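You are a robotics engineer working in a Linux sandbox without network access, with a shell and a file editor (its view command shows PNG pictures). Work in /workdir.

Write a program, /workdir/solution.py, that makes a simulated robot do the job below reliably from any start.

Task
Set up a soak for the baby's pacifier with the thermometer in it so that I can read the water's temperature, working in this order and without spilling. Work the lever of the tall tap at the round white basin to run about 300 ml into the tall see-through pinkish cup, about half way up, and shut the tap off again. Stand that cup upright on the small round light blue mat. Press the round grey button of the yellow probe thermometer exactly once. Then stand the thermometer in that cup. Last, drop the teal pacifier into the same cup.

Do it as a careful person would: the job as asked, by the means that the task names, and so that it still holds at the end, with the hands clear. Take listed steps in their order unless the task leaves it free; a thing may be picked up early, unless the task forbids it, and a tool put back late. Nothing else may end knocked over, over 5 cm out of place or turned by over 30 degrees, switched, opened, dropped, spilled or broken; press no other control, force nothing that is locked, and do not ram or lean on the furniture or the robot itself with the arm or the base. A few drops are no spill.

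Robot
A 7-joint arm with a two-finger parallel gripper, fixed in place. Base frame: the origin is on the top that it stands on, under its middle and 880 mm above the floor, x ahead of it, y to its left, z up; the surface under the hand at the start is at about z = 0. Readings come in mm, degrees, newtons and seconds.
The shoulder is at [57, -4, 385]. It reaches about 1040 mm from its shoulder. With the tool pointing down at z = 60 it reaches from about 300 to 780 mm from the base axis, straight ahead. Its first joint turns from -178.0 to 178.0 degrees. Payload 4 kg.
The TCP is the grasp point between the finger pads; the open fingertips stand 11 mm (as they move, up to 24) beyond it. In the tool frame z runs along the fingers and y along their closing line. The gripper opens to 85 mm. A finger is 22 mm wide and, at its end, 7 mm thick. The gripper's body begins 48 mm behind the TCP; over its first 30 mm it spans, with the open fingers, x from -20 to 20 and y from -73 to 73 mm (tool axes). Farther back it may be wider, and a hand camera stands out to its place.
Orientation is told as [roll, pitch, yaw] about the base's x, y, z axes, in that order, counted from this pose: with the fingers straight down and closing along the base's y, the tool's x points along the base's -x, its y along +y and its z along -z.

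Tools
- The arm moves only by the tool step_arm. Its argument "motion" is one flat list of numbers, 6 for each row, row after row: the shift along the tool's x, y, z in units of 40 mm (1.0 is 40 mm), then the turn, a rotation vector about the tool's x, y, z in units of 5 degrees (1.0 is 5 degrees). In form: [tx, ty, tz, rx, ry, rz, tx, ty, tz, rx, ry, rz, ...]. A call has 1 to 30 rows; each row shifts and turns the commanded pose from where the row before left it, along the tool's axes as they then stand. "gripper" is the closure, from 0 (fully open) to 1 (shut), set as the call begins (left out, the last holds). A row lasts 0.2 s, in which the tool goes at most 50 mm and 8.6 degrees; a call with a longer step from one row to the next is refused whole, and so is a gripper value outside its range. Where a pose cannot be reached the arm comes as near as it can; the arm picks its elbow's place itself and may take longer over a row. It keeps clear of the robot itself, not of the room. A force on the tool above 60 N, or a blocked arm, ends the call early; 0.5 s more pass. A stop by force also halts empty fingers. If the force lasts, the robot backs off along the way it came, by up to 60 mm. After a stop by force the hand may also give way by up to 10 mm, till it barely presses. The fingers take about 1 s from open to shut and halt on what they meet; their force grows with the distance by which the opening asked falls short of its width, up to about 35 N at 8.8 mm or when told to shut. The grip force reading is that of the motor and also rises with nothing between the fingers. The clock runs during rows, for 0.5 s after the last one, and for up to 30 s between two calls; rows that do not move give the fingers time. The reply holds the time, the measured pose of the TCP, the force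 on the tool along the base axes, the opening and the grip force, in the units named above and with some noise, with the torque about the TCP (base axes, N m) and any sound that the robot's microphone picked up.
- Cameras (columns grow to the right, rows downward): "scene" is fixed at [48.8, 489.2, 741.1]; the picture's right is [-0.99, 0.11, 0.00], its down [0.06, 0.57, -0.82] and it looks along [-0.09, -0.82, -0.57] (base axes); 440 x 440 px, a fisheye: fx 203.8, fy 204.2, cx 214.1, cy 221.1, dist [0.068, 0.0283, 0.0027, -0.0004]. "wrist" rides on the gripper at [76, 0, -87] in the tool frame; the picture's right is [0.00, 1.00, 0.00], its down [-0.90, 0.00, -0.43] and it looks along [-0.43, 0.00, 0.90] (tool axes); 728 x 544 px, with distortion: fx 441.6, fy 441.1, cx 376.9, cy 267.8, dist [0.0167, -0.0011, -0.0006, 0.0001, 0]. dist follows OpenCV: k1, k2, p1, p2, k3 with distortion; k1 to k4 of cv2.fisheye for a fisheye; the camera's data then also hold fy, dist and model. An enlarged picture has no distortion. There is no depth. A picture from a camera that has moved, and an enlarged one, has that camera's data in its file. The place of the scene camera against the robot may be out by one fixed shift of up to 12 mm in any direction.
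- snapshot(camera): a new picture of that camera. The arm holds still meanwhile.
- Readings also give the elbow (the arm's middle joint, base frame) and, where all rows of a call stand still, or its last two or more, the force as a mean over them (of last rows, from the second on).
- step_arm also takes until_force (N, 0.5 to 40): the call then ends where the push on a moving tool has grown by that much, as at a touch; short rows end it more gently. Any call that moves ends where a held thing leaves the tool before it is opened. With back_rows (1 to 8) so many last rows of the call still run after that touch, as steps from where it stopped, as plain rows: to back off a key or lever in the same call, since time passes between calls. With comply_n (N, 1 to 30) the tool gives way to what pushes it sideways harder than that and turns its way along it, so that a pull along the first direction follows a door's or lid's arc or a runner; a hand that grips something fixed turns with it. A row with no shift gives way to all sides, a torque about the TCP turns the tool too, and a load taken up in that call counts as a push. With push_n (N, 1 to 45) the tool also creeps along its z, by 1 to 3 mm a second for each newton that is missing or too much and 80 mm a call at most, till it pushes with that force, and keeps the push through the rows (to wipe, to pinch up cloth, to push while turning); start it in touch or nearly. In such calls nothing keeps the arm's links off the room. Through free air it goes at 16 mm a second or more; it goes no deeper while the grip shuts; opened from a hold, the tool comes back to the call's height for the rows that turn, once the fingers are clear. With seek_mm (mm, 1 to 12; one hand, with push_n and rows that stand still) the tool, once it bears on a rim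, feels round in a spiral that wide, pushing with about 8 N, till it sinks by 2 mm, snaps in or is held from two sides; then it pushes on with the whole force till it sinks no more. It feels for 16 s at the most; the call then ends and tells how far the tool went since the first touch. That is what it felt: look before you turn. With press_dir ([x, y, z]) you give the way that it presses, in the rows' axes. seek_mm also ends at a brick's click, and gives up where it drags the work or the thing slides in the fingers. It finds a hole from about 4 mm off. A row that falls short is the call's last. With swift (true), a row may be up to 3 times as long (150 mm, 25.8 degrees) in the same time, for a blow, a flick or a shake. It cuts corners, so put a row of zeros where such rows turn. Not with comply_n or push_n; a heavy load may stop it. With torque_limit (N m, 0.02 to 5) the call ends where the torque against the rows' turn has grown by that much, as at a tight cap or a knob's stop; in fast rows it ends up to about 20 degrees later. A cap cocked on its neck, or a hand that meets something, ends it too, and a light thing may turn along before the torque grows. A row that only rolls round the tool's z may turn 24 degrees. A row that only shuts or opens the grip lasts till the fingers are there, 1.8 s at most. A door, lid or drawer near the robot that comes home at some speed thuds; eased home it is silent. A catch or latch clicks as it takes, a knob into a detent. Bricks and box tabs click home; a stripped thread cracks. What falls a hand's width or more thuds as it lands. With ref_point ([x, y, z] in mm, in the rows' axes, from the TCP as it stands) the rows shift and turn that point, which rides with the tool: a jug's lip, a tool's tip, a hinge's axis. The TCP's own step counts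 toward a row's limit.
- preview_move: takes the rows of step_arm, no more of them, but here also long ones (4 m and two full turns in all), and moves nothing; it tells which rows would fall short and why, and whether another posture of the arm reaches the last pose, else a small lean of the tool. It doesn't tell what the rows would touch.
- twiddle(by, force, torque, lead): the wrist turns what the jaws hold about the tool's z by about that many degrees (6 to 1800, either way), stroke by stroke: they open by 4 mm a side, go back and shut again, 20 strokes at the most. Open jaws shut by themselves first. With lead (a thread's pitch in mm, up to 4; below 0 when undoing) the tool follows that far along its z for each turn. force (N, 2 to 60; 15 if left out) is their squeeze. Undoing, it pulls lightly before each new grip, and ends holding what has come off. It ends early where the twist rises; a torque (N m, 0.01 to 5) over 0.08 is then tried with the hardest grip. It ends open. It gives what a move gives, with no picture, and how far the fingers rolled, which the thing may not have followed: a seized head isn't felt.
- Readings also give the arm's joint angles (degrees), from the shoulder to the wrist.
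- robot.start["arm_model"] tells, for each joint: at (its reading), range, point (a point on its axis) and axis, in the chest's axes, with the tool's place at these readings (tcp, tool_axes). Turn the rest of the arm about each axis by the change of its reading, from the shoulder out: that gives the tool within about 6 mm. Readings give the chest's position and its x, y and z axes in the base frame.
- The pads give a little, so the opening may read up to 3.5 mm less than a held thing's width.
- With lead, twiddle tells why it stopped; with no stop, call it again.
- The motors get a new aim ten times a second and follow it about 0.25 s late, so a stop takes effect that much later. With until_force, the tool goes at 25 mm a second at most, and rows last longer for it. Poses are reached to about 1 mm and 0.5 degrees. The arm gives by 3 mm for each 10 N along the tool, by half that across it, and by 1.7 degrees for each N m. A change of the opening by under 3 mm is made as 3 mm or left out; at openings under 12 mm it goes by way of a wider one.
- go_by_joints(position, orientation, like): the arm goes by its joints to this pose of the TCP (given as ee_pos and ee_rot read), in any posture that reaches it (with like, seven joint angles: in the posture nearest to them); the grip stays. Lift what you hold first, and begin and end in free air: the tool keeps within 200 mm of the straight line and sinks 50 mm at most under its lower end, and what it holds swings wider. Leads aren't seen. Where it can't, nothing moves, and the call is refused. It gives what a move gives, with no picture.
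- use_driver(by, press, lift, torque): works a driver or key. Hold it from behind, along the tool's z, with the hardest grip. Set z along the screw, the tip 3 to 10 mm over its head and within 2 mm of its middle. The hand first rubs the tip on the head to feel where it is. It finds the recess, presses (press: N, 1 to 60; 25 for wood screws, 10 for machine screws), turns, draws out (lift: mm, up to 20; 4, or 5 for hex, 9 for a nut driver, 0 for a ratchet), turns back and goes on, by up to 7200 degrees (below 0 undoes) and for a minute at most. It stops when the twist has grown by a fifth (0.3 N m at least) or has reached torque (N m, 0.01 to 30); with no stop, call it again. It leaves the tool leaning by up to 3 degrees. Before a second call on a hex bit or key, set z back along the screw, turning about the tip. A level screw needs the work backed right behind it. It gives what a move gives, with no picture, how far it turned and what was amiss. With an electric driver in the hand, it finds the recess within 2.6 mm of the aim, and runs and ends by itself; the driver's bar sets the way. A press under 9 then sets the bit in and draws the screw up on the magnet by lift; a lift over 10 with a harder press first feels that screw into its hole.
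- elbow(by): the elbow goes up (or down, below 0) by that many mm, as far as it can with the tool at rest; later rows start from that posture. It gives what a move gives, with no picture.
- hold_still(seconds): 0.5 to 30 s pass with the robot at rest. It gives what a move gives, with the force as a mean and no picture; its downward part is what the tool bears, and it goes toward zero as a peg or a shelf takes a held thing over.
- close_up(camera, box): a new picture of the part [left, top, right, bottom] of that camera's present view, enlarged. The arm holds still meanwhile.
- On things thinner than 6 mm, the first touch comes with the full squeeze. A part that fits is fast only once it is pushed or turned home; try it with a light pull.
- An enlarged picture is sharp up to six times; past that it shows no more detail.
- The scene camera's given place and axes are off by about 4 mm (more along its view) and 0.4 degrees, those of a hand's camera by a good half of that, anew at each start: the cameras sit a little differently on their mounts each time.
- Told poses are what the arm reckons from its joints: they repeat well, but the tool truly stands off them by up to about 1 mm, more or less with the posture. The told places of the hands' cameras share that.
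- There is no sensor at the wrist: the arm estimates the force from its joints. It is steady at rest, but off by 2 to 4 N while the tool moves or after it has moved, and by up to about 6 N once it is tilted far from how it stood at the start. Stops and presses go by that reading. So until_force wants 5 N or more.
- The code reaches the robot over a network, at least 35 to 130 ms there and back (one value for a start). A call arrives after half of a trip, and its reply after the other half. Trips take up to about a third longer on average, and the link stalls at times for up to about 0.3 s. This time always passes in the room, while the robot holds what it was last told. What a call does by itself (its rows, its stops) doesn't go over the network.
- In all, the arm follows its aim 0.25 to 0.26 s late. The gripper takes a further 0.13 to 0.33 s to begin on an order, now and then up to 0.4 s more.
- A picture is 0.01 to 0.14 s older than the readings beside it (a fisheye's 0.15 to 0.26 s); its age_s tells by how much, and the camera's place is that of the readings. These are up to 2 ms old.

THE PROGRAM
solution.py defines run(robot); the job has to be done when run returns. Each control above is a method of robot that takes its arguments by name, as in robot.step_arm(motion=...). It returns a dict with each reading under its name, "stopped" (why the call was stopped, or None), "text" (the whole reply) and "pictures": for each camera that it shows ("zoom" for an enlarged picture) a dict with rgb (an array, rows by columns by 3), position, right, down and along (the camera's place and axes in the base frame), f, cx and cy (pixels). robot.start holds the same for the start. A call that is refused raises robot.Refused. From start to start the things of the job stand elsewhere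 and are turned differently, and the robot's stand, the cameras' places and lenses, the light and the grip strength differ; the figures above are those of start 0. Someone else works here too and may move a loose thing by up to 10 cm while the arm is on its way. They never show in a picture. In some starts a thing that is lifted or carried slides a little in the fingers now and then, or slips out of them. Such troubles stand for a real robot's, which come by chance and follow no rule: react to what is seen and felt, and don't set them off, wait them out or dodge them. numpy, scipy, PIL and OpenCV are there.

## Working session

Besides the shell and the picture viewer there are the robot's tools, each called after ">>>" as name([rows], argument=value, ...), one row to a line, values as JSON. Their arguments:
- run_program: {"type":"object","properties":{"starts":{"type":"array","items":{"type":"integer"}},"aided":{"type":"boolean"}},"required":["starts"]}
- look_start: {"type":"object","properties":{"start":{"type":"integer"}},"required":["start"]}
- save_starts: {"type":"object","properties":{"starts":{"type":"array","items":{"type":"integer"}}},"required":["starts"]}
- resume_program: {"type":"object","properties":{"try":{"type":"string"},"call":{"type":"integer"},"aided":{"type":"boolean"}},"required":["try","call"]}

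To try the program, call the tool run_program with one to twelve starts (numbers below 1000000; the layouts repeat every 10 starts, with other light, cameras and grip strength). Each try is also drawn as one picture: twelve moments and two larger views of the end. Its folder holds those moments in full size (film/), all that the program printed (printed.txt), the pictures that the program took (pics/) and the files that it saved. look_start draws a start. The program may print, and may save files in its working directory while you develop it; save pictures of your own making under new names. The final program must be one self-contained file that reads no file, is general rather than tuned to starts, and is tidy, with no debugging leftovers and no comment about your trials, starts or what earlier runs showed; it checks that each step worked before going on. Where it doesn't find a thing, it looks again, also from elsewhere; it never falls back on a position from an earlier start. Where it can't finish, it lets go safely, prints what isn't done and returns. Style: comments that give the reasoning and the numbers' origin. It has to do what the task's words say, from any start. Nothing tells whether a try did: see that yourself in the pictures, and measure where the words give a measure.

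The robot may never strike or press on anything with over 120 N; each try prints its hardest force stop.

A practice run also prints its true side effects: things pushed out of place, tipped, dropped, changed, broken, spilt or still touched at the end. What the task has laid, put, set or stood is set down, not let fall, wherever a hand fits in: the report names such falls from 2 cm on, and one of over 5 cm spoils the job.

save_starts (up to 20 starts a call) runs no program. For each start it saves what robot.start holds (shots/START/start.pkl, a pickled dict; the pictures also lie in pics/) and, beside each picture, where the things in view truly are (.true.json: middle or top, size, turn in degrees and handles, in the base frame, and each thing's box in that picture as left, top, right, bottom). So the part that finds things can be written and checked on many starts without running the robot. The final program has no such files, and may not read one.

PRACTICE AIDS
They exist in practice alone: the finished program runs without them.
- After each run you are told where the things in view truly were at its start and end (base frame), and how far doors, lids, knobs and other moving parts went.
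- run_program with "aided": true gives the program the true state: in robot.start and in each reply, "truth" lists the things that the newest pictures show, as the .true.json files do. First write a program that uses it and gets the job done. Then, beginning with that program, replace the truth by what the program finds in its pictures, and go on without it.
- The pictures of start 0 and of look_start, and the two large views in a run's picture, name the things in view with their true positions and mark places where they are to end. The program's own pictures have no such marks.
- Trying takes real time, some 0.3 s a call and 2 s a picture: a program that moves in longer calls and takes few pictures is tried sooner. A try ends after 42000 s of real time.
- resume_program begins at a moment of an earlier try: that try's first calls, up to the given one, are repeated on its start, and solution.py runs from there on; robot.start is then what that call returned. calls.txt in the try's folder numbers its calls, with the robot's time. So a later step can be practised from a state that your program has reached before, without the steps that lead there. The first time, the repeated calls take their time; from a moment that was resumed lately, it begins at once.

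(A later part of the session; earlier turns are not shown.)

View /workdir/m_scene0.png

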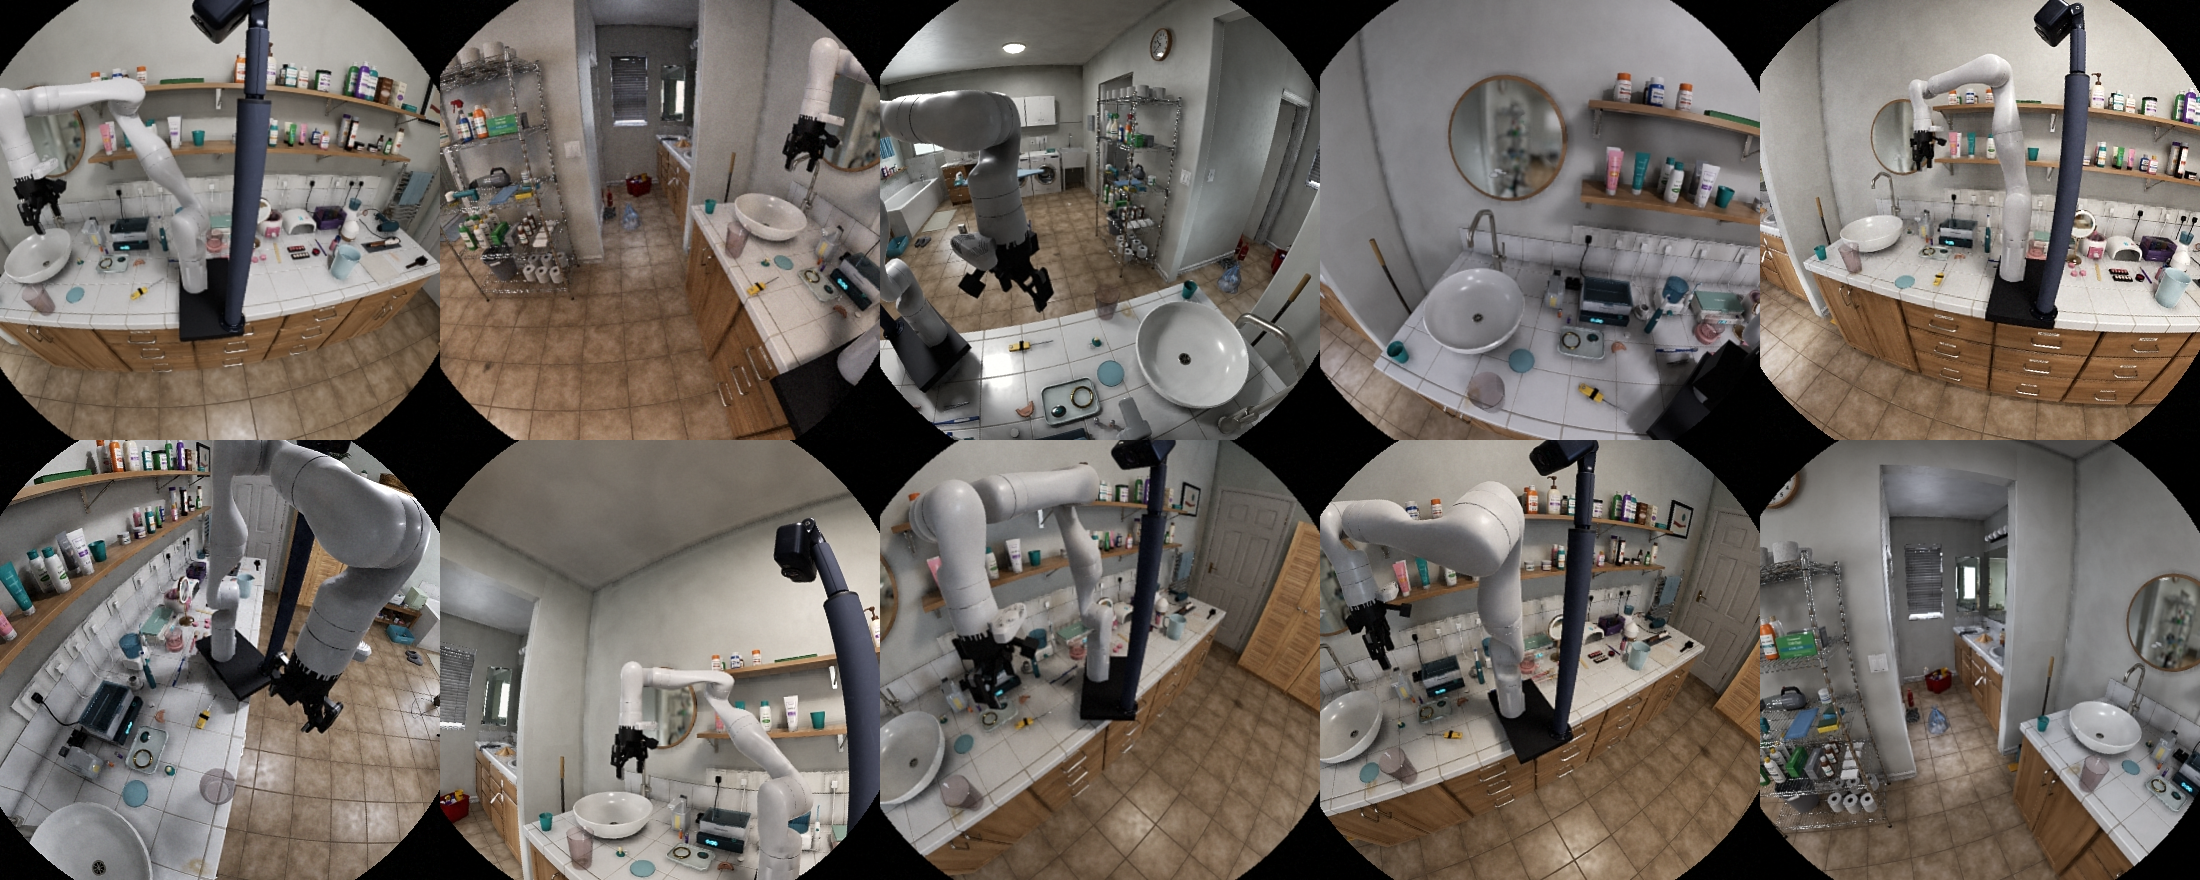

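View /workdir/m_wrist0.png

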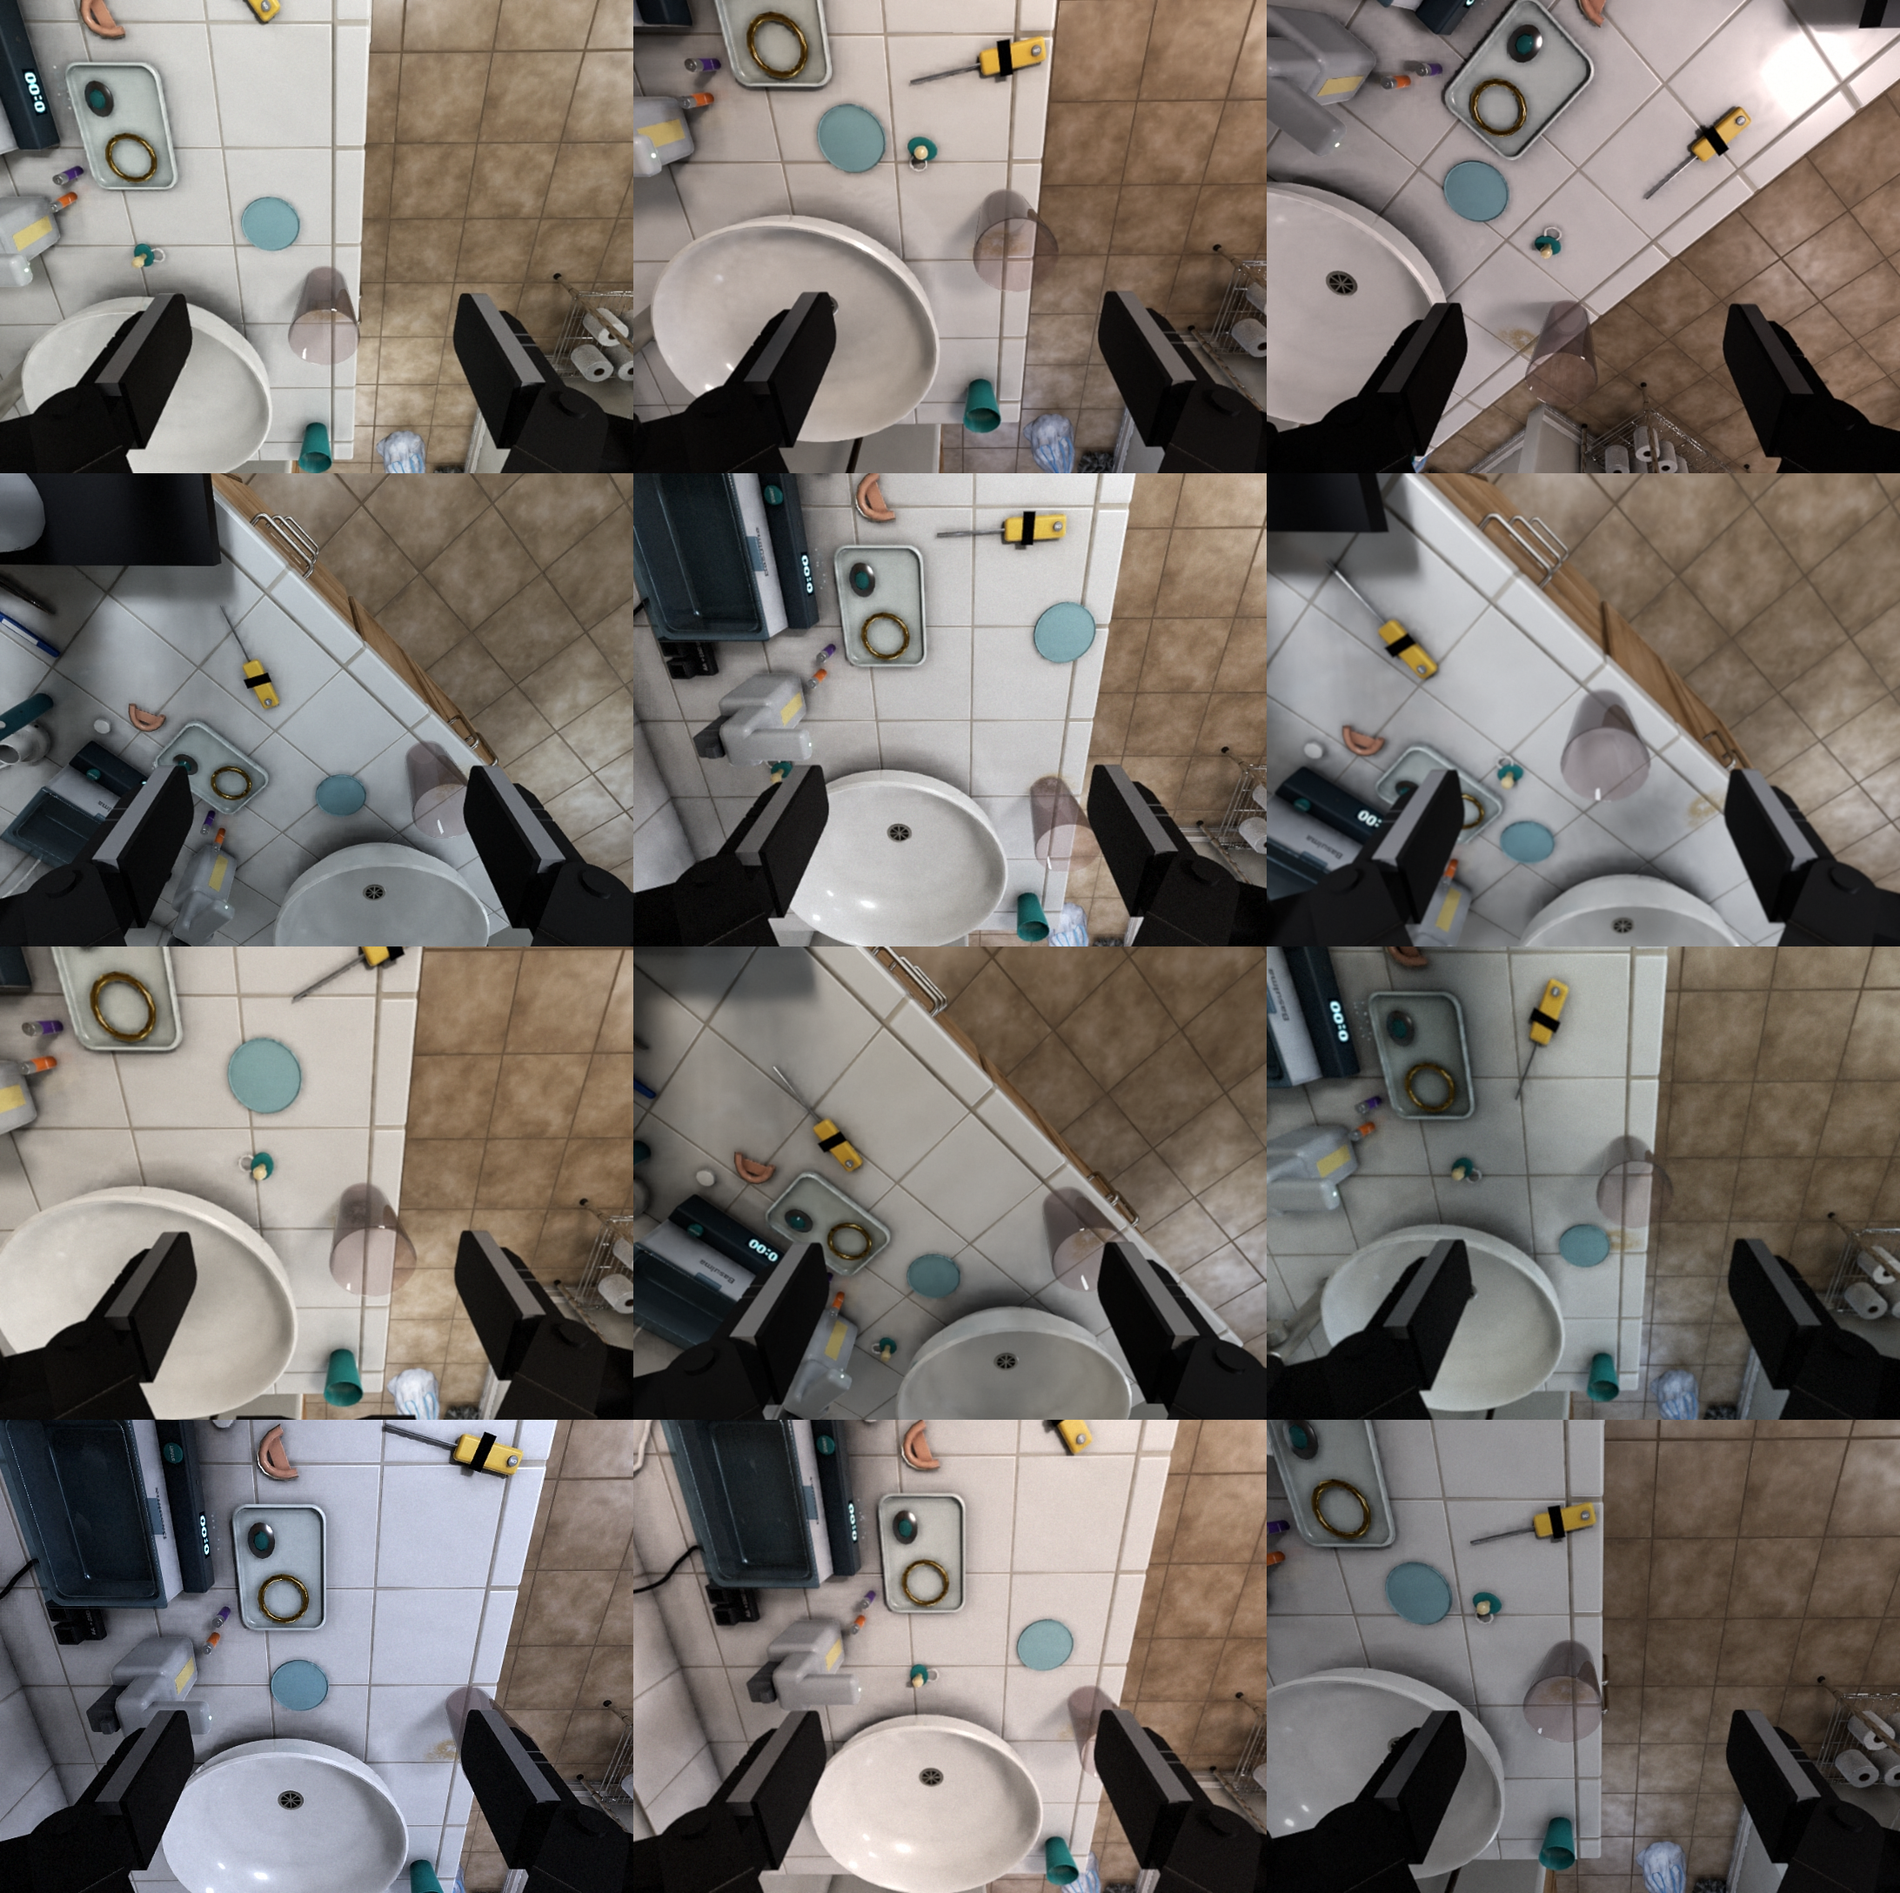

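>>> look_start(start=3)

```text
time_s: 0.0
ee_pos: [150.8, 344.6, 475.6]
ee_rot: [0.0, 0.1, 0.0]
ft_force: [0.0, 0.0, 0.0]
ft_torque: [0.0, 0.0, 0.0]
width: 85.1
grasp_force: 0.0
joint angles: [74.7, 5.8, -0.3, 87.6, 0.0, 86.7, 105.0]
elbow: [76.0, 38.9, 803.1]
chest position: [-0.1, 0.2, 384.7]
chest axes: [[1.0, 0.0004, 0.0], [-0.0004, 1.0, 0.0], [0.0, 0.0, 1.0]]
pictures: runs/002_start3/pics/000_scene.png, runs/002_start3/pics/000_wrist.png
```

View /workdir/m_scene1.png

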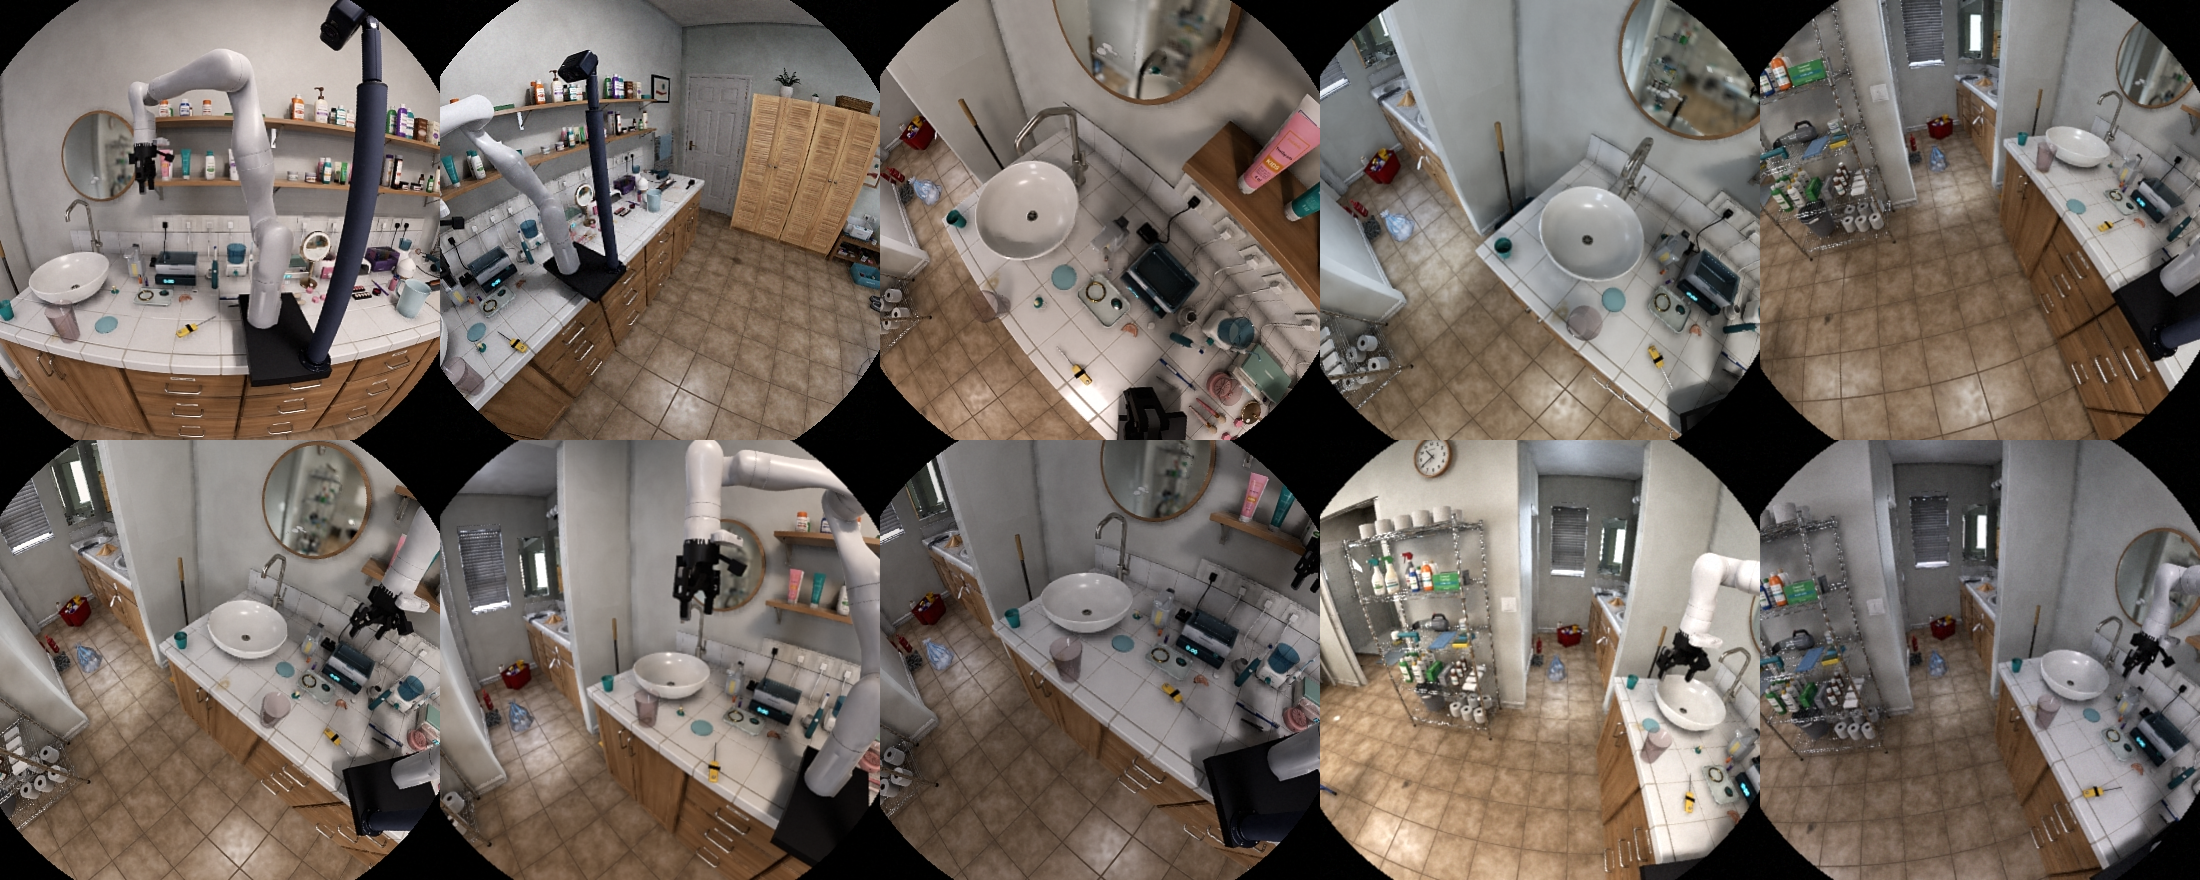

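```bash
mkdir -p /workdir/dev; cd /workdir/dev; cat > lib0.py <<'E'
import numpy as np, cv2, pickle, json, os
from scipy.spatial.transform import Rotation as Rot
R0=np.diag([-1.,1.,-1.])
def unit(v):
    v=np.asarray(v,float); return v/np.linalg.norm(v)
def rpy2R(r): return Rot.from_euler('xyz',r,degrees=True).as_matrix()@R0
def R2rpy(R): return Rot.from_matrix(R@R0).as_euler('xyz',degrees=True).tolist()
CAMP=np.array([76.,0,-87]); CAMR=np.array([[0,1,0],[-.9021,0,-.4316],[-.4316,0,.9021]]).T
def look_pose(cam,target,down=(0,0,-1)):
    a=unit(np.subtract(target,cam)); r=unit(np.cross(down,a)); d=np.cross(a,r)
    R=np.column_stack([r,d,a])@CAMR.T
    R=Rot.from_matrix(R).as_matrix()
    return np.asarray(cam,float)-R@CAMP,R
class Arm:
    def __init__(s,robot):
        s.r=robot; s.last=robot.start; s.sync()
    def sync(s):
        s.p=np.array(s.last['ee_pos'],float); s.R=rpy2R(s.last['ee_rot'])
    def rows(s,p,R,mm=45,deg=8):
        dv=Rot.from_matrix(s.R.T@R).as_rotvec(degrees=True)
        n=int(max(1,np.ceil(np.linalg.norm(p-s.p)/mm),np.ceil(np.linalg.norm(dv)/deg)))
        out=[];Rk=s.R.copy();dR=Rot.from_rotvec(dv/n,degrees=True).as_matrix()
        for k in range(n):
            out.append(list(Rk.T@(p-s.p)/n/40)+list(dv/n/5)); Rk=Rk@dR
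        return out
    def move(s,p,R=None,mm=45,deg=8,**kw):
        p=np.array(p,float); R=s.R if R is None else R
        rows=s.rows(p,R,mm,deg)
        for i in range(0,len(rows),30):
            s.last=s.r.step_arm(motion=[float(x) for r in rows[i:i+30] for x in r],**kw)
            if s.last['stopped']:
                print('STOP',s.last['stopped']); break
        s.sync()
        err=np.linalg.norm(s.p-p)
        print('move',np.round(p),np.round(R2rpy(R)),'err %.1f'%err,s.last['joint angles'],s.last['ft_force'],s.last['time_s'])
        return s.last
    def snap(s,cam='wrist'):
        return s.r.snapshot(camera=cam)
E
cat > e1.py <<'E'
def run(robot):
    a=Arm(robot)
    print(os.getcwd(), os.listdir('.'))
    for cam,tg in [((520,-100,520),(880,-400,150)),((600,-250,420),(880,-480,150)),((700,-50,450),(880,-480,150)),((750,-200,520),(860,-330,50)),((640,-350,330),(880,-480,120))]:
        p,R=look_pose(cam,tg)
        r=a.move(p,R)
        print(r['text']); print(r.keys(), r['pictures'].keys())
        r=a.snap(); print(r['text']); print(r.get('truth'))
    r=robot.close_up(camera='wrist',box=[250,180,500,370]); print(r['text'], {k:(v if k!='rgb' else v.shape) for k,v in r['pictures']['zoom'].items()})
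E
cat lib0.py e1.py > ../solution.py
```

```text
(no output)
```

>>> run_program(starts=[0], aided=true)

```text
start 0: the program ran to its end; ended at 6 s after 11 calls; force stops 0; side effects: none; picture: runs/003_start0/film.png
truly, at the start (base frame, mm): measuring cup middle [739.0, 50.0, 68.0], turned -91.0 degrees; drip mat middle [627.0, -34.0, 2.0], turned -73.0 degrees; probe thermometer start button middle [333.0, -18.0, 16.0], slid to -0.0 (shut 0.0, open 2.0); probe thermometer middle [274.0, -62.0, 7.0], turned -143.0 degrees; pacifier middle [681.0, -234.0, 17.0], turned 180.0 degrees
truly, at the end (base frame, mm): measuring cup middle [739.0, 50.0, 68.0], turned -91.0 degrees; drip mat middle [627.0, -34.0, 2.0], turned -73.0 degrees; probe thermometer start button middle [333.0, -18.0, 16.0], slid to -0.0 (shut 0.0, open 2.0); probe thermometer middle [274.0, -62.0, 7.0], turned -143.0 degrees; pacifier middle [681.0, -234.0, 17.0], turned 180.0 degrees
truly, parts that move: probe thermometer start button slides from 0 (shut) to 2 (open) mm: -0 at the start, -0 to -0 on the way, -0 at the end
 [0.0, 4.0]}, {'name': 'probe thermometer start button', 'centre': [333.0, -18.0, 16.0], 'handles': [[333.0, -18.0, 18.0]], 'moves': 'slides', 'axis': [0.0, 0.0, -1.0], 'now': -0.0, 'shut_open': [0.0, 2.0]}, {'name': 'probe thermometer', 'centre': [274.0, -62.0, 7.0], 'size': [170.0, 28.0, 14.0], 'yaw': -143.0, 'tilt': 0, 'foot_top_z': [0.0, 14.0]}, {'name': 'pacifier', 'centre': [681.0, -234.0, 17.0], 'size': [42.0, 51.0, 36.0], 'yaw': 180.0, 'tilt': 0, 'foot_top_z': [-1.0, 35.0]}]
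move [ 701. -383.  238.] [  0.  78. 152.] err 452.0 [-19.8, 43.7, -79.4, 84.1, 68.1, 117.4, 175.3] [0.5, 1.1, 2.2] 6.0
time_s: 6.0
ee_pos: [504.4, -30.0, 440.2]
ee_rot: [-30.7, 25.1, 41.2]
ft_force: [0.5, 1.1, 2.2]
ft_torque: [0.16, 0.01, -0.09]
width: 85.2
grasp_force: 0.1
joint angles: [-19.8, 43.7, -79.4, 84.1, 68.1, 117.4, 175.3]
elbow: [326.0, -107.0, 693.1]
out of reach, approached as far as the arm can: row 1 (row 1: joint 6, 7 at its end (1 is at the shoulder); short by 31.0 mm and 7.0 degrees)
joints allow a turn about the tool's z of: [360.0, 0.0]
chest position: [0.0, 0.2, 384.9]
chest axes: [[1.0, 0.0, 0.0], [0.0, 1.0, 0.0], [0.0, 0.0, 1.0]]
dict_keys(['stopped', 'text', 'time_s', 'ee_pos', 'ee_rot', 'ft_force', 'ft_torque', 'width', 'grasp_force', 'joint angles', 'elbow', 'out of reach, approached as far as the arm can', "joints allow a turn about the tool's z of", 'chest position', 'chest axes', 'truth', 'pictures']) dict_keys([])
taken
[{'name': 'measuring cup', 'centre': [739.0, 50.0, 68.0], 'size': [100.0, 95.0, 135.0], 'yaw': -91.0, 'tilt': 0, 'foot_top_z': [0.0, 135.0]}, {'name': 'drip mat', 'centre': [627.0, -34.0, 2.0], 'size': [92.0, 92.0, 4.0], 'yaw': -73.0, 'tilt': 0, 'foot_top_z': [0.0, 4.0]}, {'name': 'probe thermometer start button', 'centre': [333.0, -18.0, 16.0], 'handles': [[333.0, -18.0, 18.0]], 'moves': 'slides', 'axis': [0.0, 0.0, -1.0], 'now': -0.0, 'shut_open': [0.0, 2.0]}, {'name': 'probe thermometer', 'centre': [274.0, -62.0, 7.0], 'size': [170.0, 28.0, 14.0], 'yaw': -143.0, 'tilt': 0, 'foot_top_z': [0.0, 14.0]}, {'name': 'pacifier', 'centre': [681.0, -234.0, 17.0], 'size': [42.0, 51.0, 36.0], 'yaw': 180.0, 'tilt': 0, 'foot_top_z': [-1.0, 35.0]}]
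2.86 times; it has an f, cx and cy of its own {'position': array([446.3, -21.1, 541.3]), 'right': array([-0.7285,  0.505 , -0.4629]), 'down': array([ 0.5893,  0.8065, -0.0476]), 'along': array([ 0.3493, -0.3075, -0.8852]), 'f': 1260.8, 'cx': 369.4, 'cy': 250.6, 'age_s': 0.049, 'rgb': (543, 728, 3)}
```

```bash
cd /workdir/runs/003_start0; ls -R . | head -50; cat calls.txt; cut -c1-300 printed.txt | head -90
```

```text
.:
calls.txt
film
film.png
pics
printed.txt
solution.py

./film:
00_0s.png
01_0s.png
02_0s.png
03_5s.png
04_5s.png
05_5s.png
06_5s.png
07_5s.png
08_5s.png
09_6s.png
10_6s.png
11_6s.png

./pics:
000_scene.json
000_scene.png
000_wrist.json
000_wrist.png
002_wrist.json
002_wrist.png
004_wrist.json
004_wrist.png
006_wrist.json
006_wrist.png
009_wrist.json
009_wrist.png
011_wrist.json
011_wrist.png
012_zoom.json
012_zoom.png
1 2.2 s step_arm
2 2.3 s snapshot
3 3.1 s step_arm
4 3.3 s snapshot
5 4.1 s step_arm
6 4.2 s snapshot
7 5.1 s step_arm
8 5.2 s snapshot
9 6.0 s step_arm
10 6.2 s snapshot
11 6.4 s close_up
/workdir/runs/003_start0 ['.link', 'solution.py', 'printed.txt', 'pics']
move [ 572. -144.  427.] [  0.  77. 140.] err 141.2 [-19.3, 42.6, -78.7, 81.4, 65.7, 117.6, 175.6] [0.6, 1.0, 1.6] 2.2
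time_s: 2.2
ee_pos: [501.7, -23.3, 448.6]
ee_rot: [-28.9, 24.1, 40.1]
ft_force: [0.6, 1.0, 1.6]
ft_torque: [0.11, -0.16, -0.12]
width: 85.2
grasp_force: 0.0
joint angles: [-19.3, 42.6, -78.7, 81.4, 65.7, 117.6, 175.6]
elbow: [320.9, -102.8, 698.9]
out of reach, approached as far as the arm can: row 8 (row 8: joint 6, 7 at its end (1 is at the shoulder); short by 7.0 mm and 4.0 degrees)
joints allow a turn about the tool's z of: [360.0, 0.0]
chest position: [0.0, 0.2, 384.9]
chest axes: [[1.0, 0.0, 0.0], [0.0, 1.0, 0.0], [0.0, 0.0, 1.0]]
dict_keys(['stopped', 'text', 'time_s', 'ee_pos', 'ee_rot', 'ft_force', 'ft_torque', 'width', 'grasp_force', 'joint angles', 'elbow', 'out of reach, approached as far as the arm can', "joints allow a turn about the tool's z of", 'chest position', 'chest axes', 'truth', 'pictures']) dict_keys([])
taken
[{'name': 'measuring cup', 'centre': [739.0, 50.0, 68.0], 'size': [100.0, 95.0, 135.0], 'yaw': -91.0, 'tilt': 0, 'foot_top_z': [0.0, 135.0]}, {'name': 'drip mat', 'centre': [627.0, -34.0, 2.0], 'size': [92.0, 92.0, 4.0], 'yaw': -73.0, 'tilt': 0, 'foot_top_z': [0.0, 4.0]}, {'name': 'probe thermometer
move [ 655. -295.  329.] [ -0.  79. 141.] err 330.9 [-19.4, 42.8, -78.4, 82.1, 66.1, 117.2, 175.7] [1.1, 1.3, 2.6] 3.1
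time_s: 3.1
ee_pos: [502.2, -25.4, 445.5]
ee_rot: [-29.3, 24.5, 40.4]
ft_force: [1.1, 1.3, 2.6]
ft_torque: [0.11, -0.29, -0.12]
width: 85.2
grasp_force: 0.0
joint angles: [-19.4, 42.8, -78.4, 82.1, 66.1, 117.2, 175.7]
elbow: [321.9, -103.0, 697.9]
out of reach, approached as far as the arm can: row 1 (row 1: joint 6, 7 at its end (1 is at the shoulder); short by 25.0 mm and 7.0 degrees)
joints allow a turn about the tool's z of: [360.0, 0.0]
chest position: [0.0, 0.2, 384.9]
chest axes: [[1.0, 0.0, 0.0], [0.0, 1.0, 0.0], [0.0, 0.0, 1.0]]
dict_keys(['stopped', 'text', 'time_s', 'ee_pos', 'ee_rot', 'ft_force', 'ft_torque', 'width', 'grasp_force', 'joint angles', 'elbow', 'out of reach, approached as far as the arm can', "joints allow a turn about the tool's z of", 'chest position', 'chest axes', 'truth', 'pictures']) dict_keys([])
taken
[{'name': 'measuring cup', 'centre': [739.0, 50.0, 68.0], 'size': [100.0, 95.0, 135.0], 'yaw': -91.0, 'tilt': 0, 'foot_top_z': [0.0, 135.0]}, {'name': 'drip mat', 'centre': [627.0, -34.0, 2.0], 'size': [92.0, 92.0, 4.0], 'yaw': -73.0, 'tilt': 0, 'foot_top_z': [0.0, 4.0]}, {'name': 'probe thermometer
move [ 730. -121.  364.] [  0.  83. 113.] err 258.7 [-19.3, 42.7, -78.3, 82.9, 66.6, 116.9, 175.4] [0.5, 1.4, 2.6] 4.1
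time_s: 4.1
ee_pos: [503.2, -25.4, 444.7]
ee_rot: [-30.0, 24.5, 40.5]
ft_force: [0.5, 1.4, 2.6]
ft_torque: [-0.05, -0.15, 0.06]
width: 85.2
grasp_force: 0.0
joint angles: [-19.3, 42.7, -78.3, 82.9, 66.6, 116.9, 175.4]
elbow: [320.8, -102.8, 698.0]
out of reach, approached as far as the arm can: row 1 (row 1: joint 6, 7 at its end (1 is at the shoulder); short by 24.0 mm and 7.0 degrees)
joints allow a turn about the tool's z of: [360.0, 0.0]
chest position: [0.0, 0.2, 384.9]
chest axes: [[1.0, 0.0, 0.0], [0.0, 1.0, 0.0], [0.0, 0.0, 1.0]]
dict_keys(['stopped', 'text', 'time_s', 'ee_pos', 'ee_rot', 'ft_force', 'ft_torque', 'width', 'grasp_force', 'joint angles', 'elbow', 'out of reach, approached as far as the arm can', "joints allow a turn about the tool's z of", 'chest position', 'chest axes', 'truth', 'pictures']) dict_keys([])
taken
[{'name': 'measuring cup', 'centre': [739.0, 50.0, 68.0], 'size': [100.0, 95.0, 135.0], 'yaw': -91.0, 'tilt': 0, 'foot_top_z': [0.0, 135.0]}, {'name': 'drip mat', 'centre': [627.0, -34.0, 2.0], 'size': [92.0, 92.0, 4.0], 'yaw': -73.0, 'tilt': 0, 'foot_top_z': [0.0, 4.0]}, {'name': 'probe thermometer
move [ 756. -207.  405.] [  0.  45. 130.] err 311.9 [-19.4, 42.8, -78.3, 82.9, 66.7, 116.8, 175.5] [0.7, 1.0, 2.7] 5.1
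time_s: 5.1
ee_pos: [504.0, -26.6, 443.6]
ee_rot: [-30.0, 24.5, 40.5]
ft_force: [0.7, 1.0, 2.7]
ft_torque: [0.09, -0.26, -0.16]
width: 85.2
grasp_force: 0.0
joint angles: [-19.4, 42.8, -78.3, 82.9, 66.7, 116.8, 175.5]
elbow: [322.1, -102.9, 698.0]
out of reach, approached as far as the arm can: row 1 (row 1: joint 6, 7 at its end (1 is at the shoulder); short by 31.0 mm and 8.0 degrees)
joints allow a turn about the tool's z of: [360.0, 0.0]
chest position: [0.0, 0.2, 384.9]
chest axes: [[1.0, 0.0, 0.0], [0.0, 1.0, 0.0], [0.0, 0.0, 1.0]]
dict_keys(['stopped', 'text', 'time_s', 'ee_pos', 'ee_rot', 'ft_force', 'ft_torque', 'width', 'grasp_force', 'joint angles', 'elbow', 'out of reach, approached as far as the arm can', "joints allow a turn about the tool's z of", 'chest position', 'chest axes', 'truth', 'pictures']) dict_keys([])
taken
[{'name': 'measuring cup', 'centre': [739.0, 50.0, 68.0], 'size': [100.0, 95.0, 135.0], 'yaw': -91.0, 'tilt': 0, 'foot_top_z': [0.0, 135.0]}, {'name': 'drip mat', 'centre': [627.0, -34.0, 2.0], 'size': [92.0, 92.0, 4.0], 'yaw': -73.0, 'tilt': 0, 'foot_top_z': [0.0, 4.0]}, {'name': 'probe thermometer
move [ 701. -383.  238.] [  0.  78. 152.] err 452.0 [-19.8, 43.7, -79.4, 84.1, 68.1, 117.4, 175.3] [0.5, 1.1, 2.2] 6.0
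time_s: 6.0
ee_pos: [504.4, -30.0, 440.2]
ee_rot: [-30.7, 25.1, 41.2]
ft_force: [0.5, 1.1, 2.2]
ft_torque: [0.16, 0.01, -0.09]
width: 85.2
grasp_force: 0.1
joint angles: [-19.8, 43.7, -79.4, 84.1, 68.1, 117.4, 175.3]
elbow: [326.0, -107.0, 693.1]
out of reach, approached as far as the arm can: row 1 (row 1: joint 6, 7 at its end (1 is at the shoulder); short by 31.0 mm and 7.0 degrees)
joints allow a turn about the tool's z of: [360.0, 0.0]
chest position: [0.0, 0.2, 384.9]
chest axes: [[1.0, 0.0, 0.0], [0.0, 1.0, 0.0], [0.0, 0.0, 1.0]]
dict_keys(['stopped', 'text', 'time_s', 'ee_pos', 'ee_rot', 'ft_force', 'ft_torque', 'width', 'grasp_force', 'joint angles', 'elbow', 'out of reach, approached as far as the arm can', "joints allow a turn about the tool's z of", 'chest position', 'chest axes', 'truth', 'pictures']) dict_keys([])
taken
[{'name': 'measuring cup', 'centre': [739.0, 50.0, 68.0], 'size': [100.0, 95.0, 135.0], 'yaw': -91.0, 'tilt': 0, 'foot_top_z': [0.0, 135.0]}, {'name': 'drip mat', 'centre': [627.0, -34.0, 2.0], 'size': [92.0, 92.0, 4.0], 'yaw': -73.0, 'tilt': 0, 'foot_top_z': [0.0, 4.0]}, {'name': 'probe thermometer
2.86 times; it has an f, cx and cy of its own {'position': array([446.3, -21.1, 541.3]), 'right': array([-0.7285,  0.505 , -0.4629]), 'down': array([ 0.5893,  0.8065, -0.0476]), 'along': array([ 0.3493, -0.3075, -0.8852]), 'f': 1260.8, 'cx': 369.4, 'cy': 250.6, 'age_s': 0.049, 'rgb': (543, 728, 3)}
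```

View /workdir/runs/003_start0/film.png

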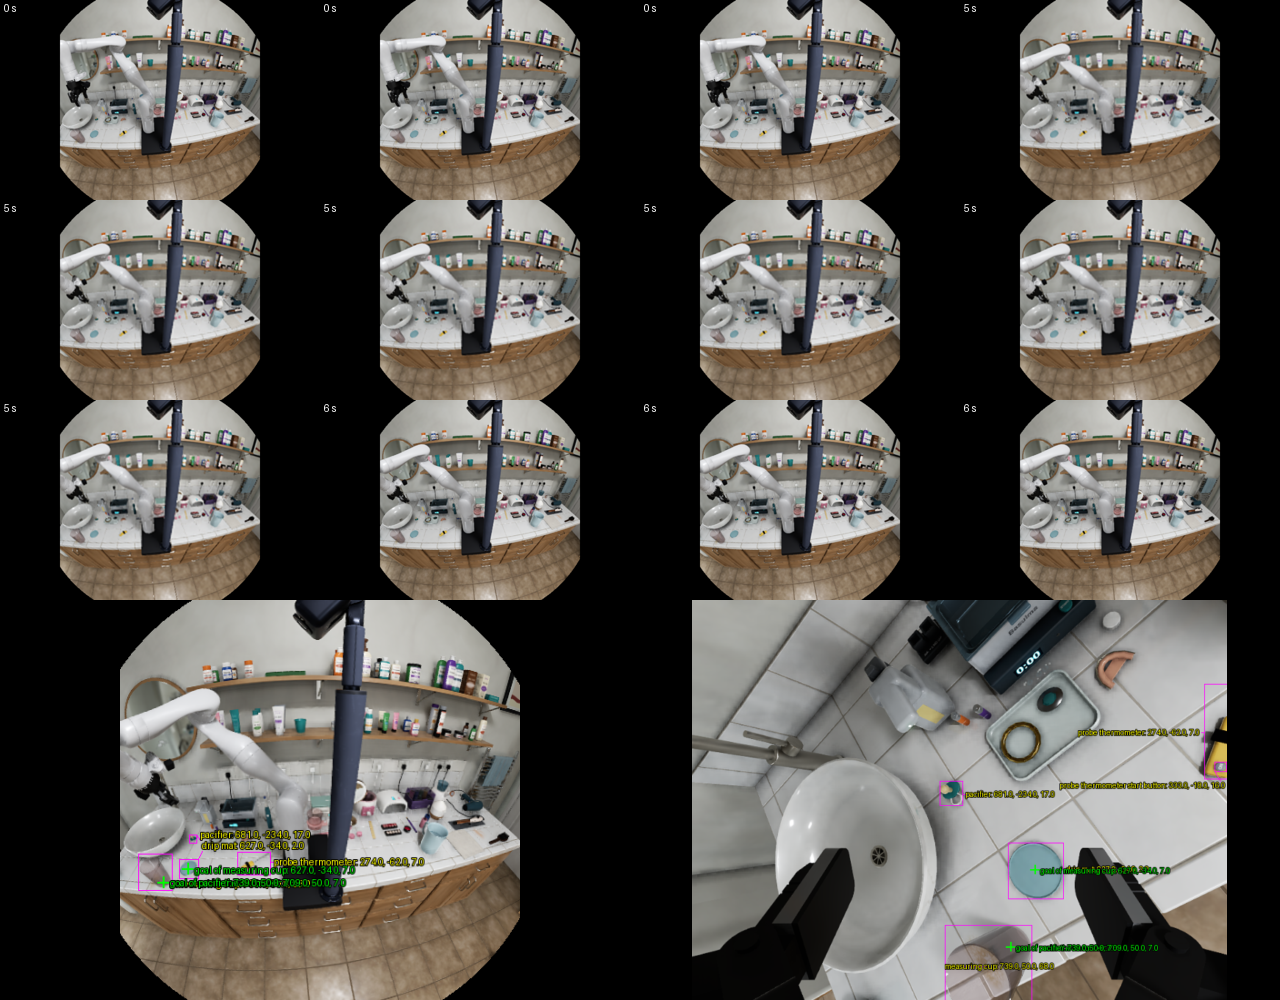

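```bash
cd /workdir/dev; cat >> lib0.py <<'E'
class Kin:
    def __init__(s,start):
        m=start['arm_model']; s.q0=np.array(m['at']); s.lim=np.array(m['range'])
        C=np.array(start['chest axes']).T; c=np.array(start['chest position'])
        s.pt=np.array(m['point'])@C.T+c; s.ax=np.array([unit(a) for a in m['axis']])@C.T
        s.tcp=C@np.array(m['tcp'])+c; s.R=Rot.from_matrix(C@np.array(m['tool_axes']).T).as_matrix()
    def fk(s,q):
        R=np.eye(3);t=np.zeros(3);P=[];A=[]
        for i in range(7):
            P.append(R@s.pt[i]+t);A.append(R@s.ax[i])
            Ri=cv2.Rodrigues(s.ax[i]*np.radians(q[i]-s.q0[i]))[0]
            t=t+R@(s.pt[i]-Ri@s.pt[i]);R=R@Ri
        return R@s.tcp+t,R@s.R,np.array(P),np.array(A)
    def ik(s,p,R,q,it=60,pref=None):
        q=np.array(q,float)
        for _ in range(it):
            pk,Rk,P,A=s.fk(q)
            e=np.r_[(p-pk)/300,cv2.Rodrigues(R@Rk.T)[0].ravel()]
            if np.linalg.norm(e)<1e-3 and pref is None: break
            J=np.vstack([np.cross(A,pk-P).T/300,A.T])
            Ji=J.T@np.linalg.inv(J@J.T+1e-3*np.eye(6))
            dq=np.degrees(Ji@e)
            if pref is not None: dq+=(np.eye(7)-Ji@J)@(pref-q)*.2
            q=np.clip(q+dq/max(1,np.abs(dq).max()/15),s.lim[:,0],s.lim[:,1])
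        pk,Rk,_,_=s.fk(q)
        return q,np.linalg.norm(pk-p),np.degrees(np.linalg.norm(cv2.Rodrigues(R@Rk.T)[0]))
E
cat > e1.py <<'E'
def run(robot):
    a=Arm(robot); k=Kin(robot.start)
    for cam,tg in [((520,-100,450),(880,-400,150)),((600,-250,350),(880,-480,150)),((700,-50,350),(880,-480,150)),((720,-200,480),(860,-330,50)),((600,-330,280),(880,-480,120)),((560,-100,220),(880,-400,150))]:
        p,R=look_pose(cam,tg,down=(0,0,1))
        az=-np.degrees(np.arctan2(p[1],p[0]))
        pref=np.array([az,30,0,80,0,60,0.])
        q,e1,e2=k.ik(p,R,[az,30,0,80,0,60,170],pref=None)
        print(p,R2rpy(R),q,e1,e2)
        r=a.move(p,R)
        r=a.snap()
E
python3 - <<'E'
exec(open('/workdir/dev/lib0.py').read())
np.set_printoptions(precision=1,suppress=True)
s=pickle.load(open('/workdir/shots/0/start.pkl','rb'))
k=Kin(s)
for i in range(20):
    t=pickle.load(open(f'/workdir/shots/{i}/start.pkl','rb'))
    p,R,P,A=k.fk(t['joint angles']); print(p-t['ee_pos'],np.array(R2rpy(R)))
for q in ([0]*7,[0,30,0,80,0,70,0],[20,30,0,80,0,70,90]):
    p,R,P,A=k.fk(q); print(p,np.array(R2rpy(R)));print(P);print(A)
E
```

```text
[-0.3  0.2  0.1] [ 0.  0. -0.]
[-0.2  0.4 -0.3] [-0. -0.  0.]
[ 0.1  0.4 -0.3] [ 0.1  0.  -0. ]
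[ 0.1 -0.5 -0.1] [-0.1  0.1 -0. ]
[0.2 0.4 0. ] [ 0. -0. -0.]
[ 0.5 -0.   0.3] [ 0.  -0.  -0.1]
[0.1 0.6 0.2] [ 0.  -0.1  0. ]
[-0.2  0.3  0.1] [ 0.  -0.   0.1]
[0.1 0.1 0.2] [ 0. -0. -0.]
[ 0.2  1.2 -0.2] [ 0.2  0.1 -0. ]
[ 0.2 -0.   0.2] [-0.1 -0.1  0.1]
[-0.1  0.3  0.2] [-0.  -0.  -0.1]
[-0.7 -0.3  0.6] [-0.1 -0.  -0.1]
[-0.  -0.2 -0.2] [-0.1  0.1 -0. ]
[-0.6 -0.1  0.1] [ 0.   0.  -0.1]
[0.4 0.5 0.4] [ 0. -0.  0.]
[-0.1 -0.3  0.2] [-0. -0. -0.]
[0.4 0.  0.4] [-0.  -0.1  0.1]
[-0.1 -0.   0.2] [ 0.1  0.  -0.1]
[0.4 0.1 0.6] [ 0.1 -0.2 -0.2]
[  59.9    1.5 1429.6] [-180.   -0.   -0.]
[[  60.     0.2  256.6]
 [  60.    -5.2  384.9]
 [  60.   -11.6  595.4]
 [  60.    -5.3  805.7]
 [  60.     1.2 1014.1]
 [  60.     1.3 1120.1]
 [  60.     1.5 1287.6]]
[[ 0.  0.  1.]
 [ 0.  1.  0.]
 [ 0. -0. -1.]
 [ 0.  1.  0.]
 [ 0.  0. -1.]
 [ 0.  1. -0.]
 [ 0.  0. -1.]]
[565.9   1.5 332.4] [  0.   0. 180.]
[[ 60.    0.2 256.6]
 [ 60.   -5.2 384.9]
 [165.2 -11.6 567.2]
 [270.4  -5.3 749.4]
 [466.2   1.1 678.1]
 [565.8   1.3 641.9]
 [565.8   1.5 474.4]]
[[ 0.   0.   1. ]
 [ 0.   1.   0. ]
 [-0.5  0.  -0.9]
 [ 0.   1.  -0. ]
 [-0.9  0.   0.3]
 [ 0.   1.  -0. ]
 [-0.   0.   1. ]]
[534.9 174.4 332.4] [  0.  -0. -70.]
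[[ 60.    0.2 256.6]
 [ 61.8  -4.9 384.9]
 [162.9  25.1 567.2]
 [259.6  67.  749.4]
 [441.4 140.  678.1]
 [534.9 174.2 641.9]
 [534.9 174.4 474.4]]
[[ 0.   0.   1. ]
 [-0.3  0.9  0. ]
 [-0.5 -0.2 -0.9]
 [-0.3  0.9 -0. ]
 [-0.9 -0.3  0.3]
 [-0.3  0.9 -0. ]
 [-0.   0.   1. ]]
```

```bash
cd /workdir/dev; cat > e1.py <<'E'
def run(robot):
    a=Arm(robot); k=Kin(robot.start)
    np.set_printoptions(precision=1,suppress=True)
    a.last=robot.go_by_joints(position=[500,0,450],orientation=[0,0,180],like=[0,20,0,80,0,80,0]); a.sync(); print(a.last['text'])
    a.snap()
    for cam,tg in [((560,-100,550),(880,-400,150)),((620,-250,450),(880,-480,150)),((720,-50,450),(880,-480,150)),((720,-200,560),(860,-330,50)),((620,-330,360),(880,-480,120)),((560,-100,350),(880,-400,150))]:
        p,R=look_pose(cam,tg)
        r=a.move(p,R)
        r=a.snap()
E
cat lib0.py e1.py > ../solution.py
```

```text
(no output)
```

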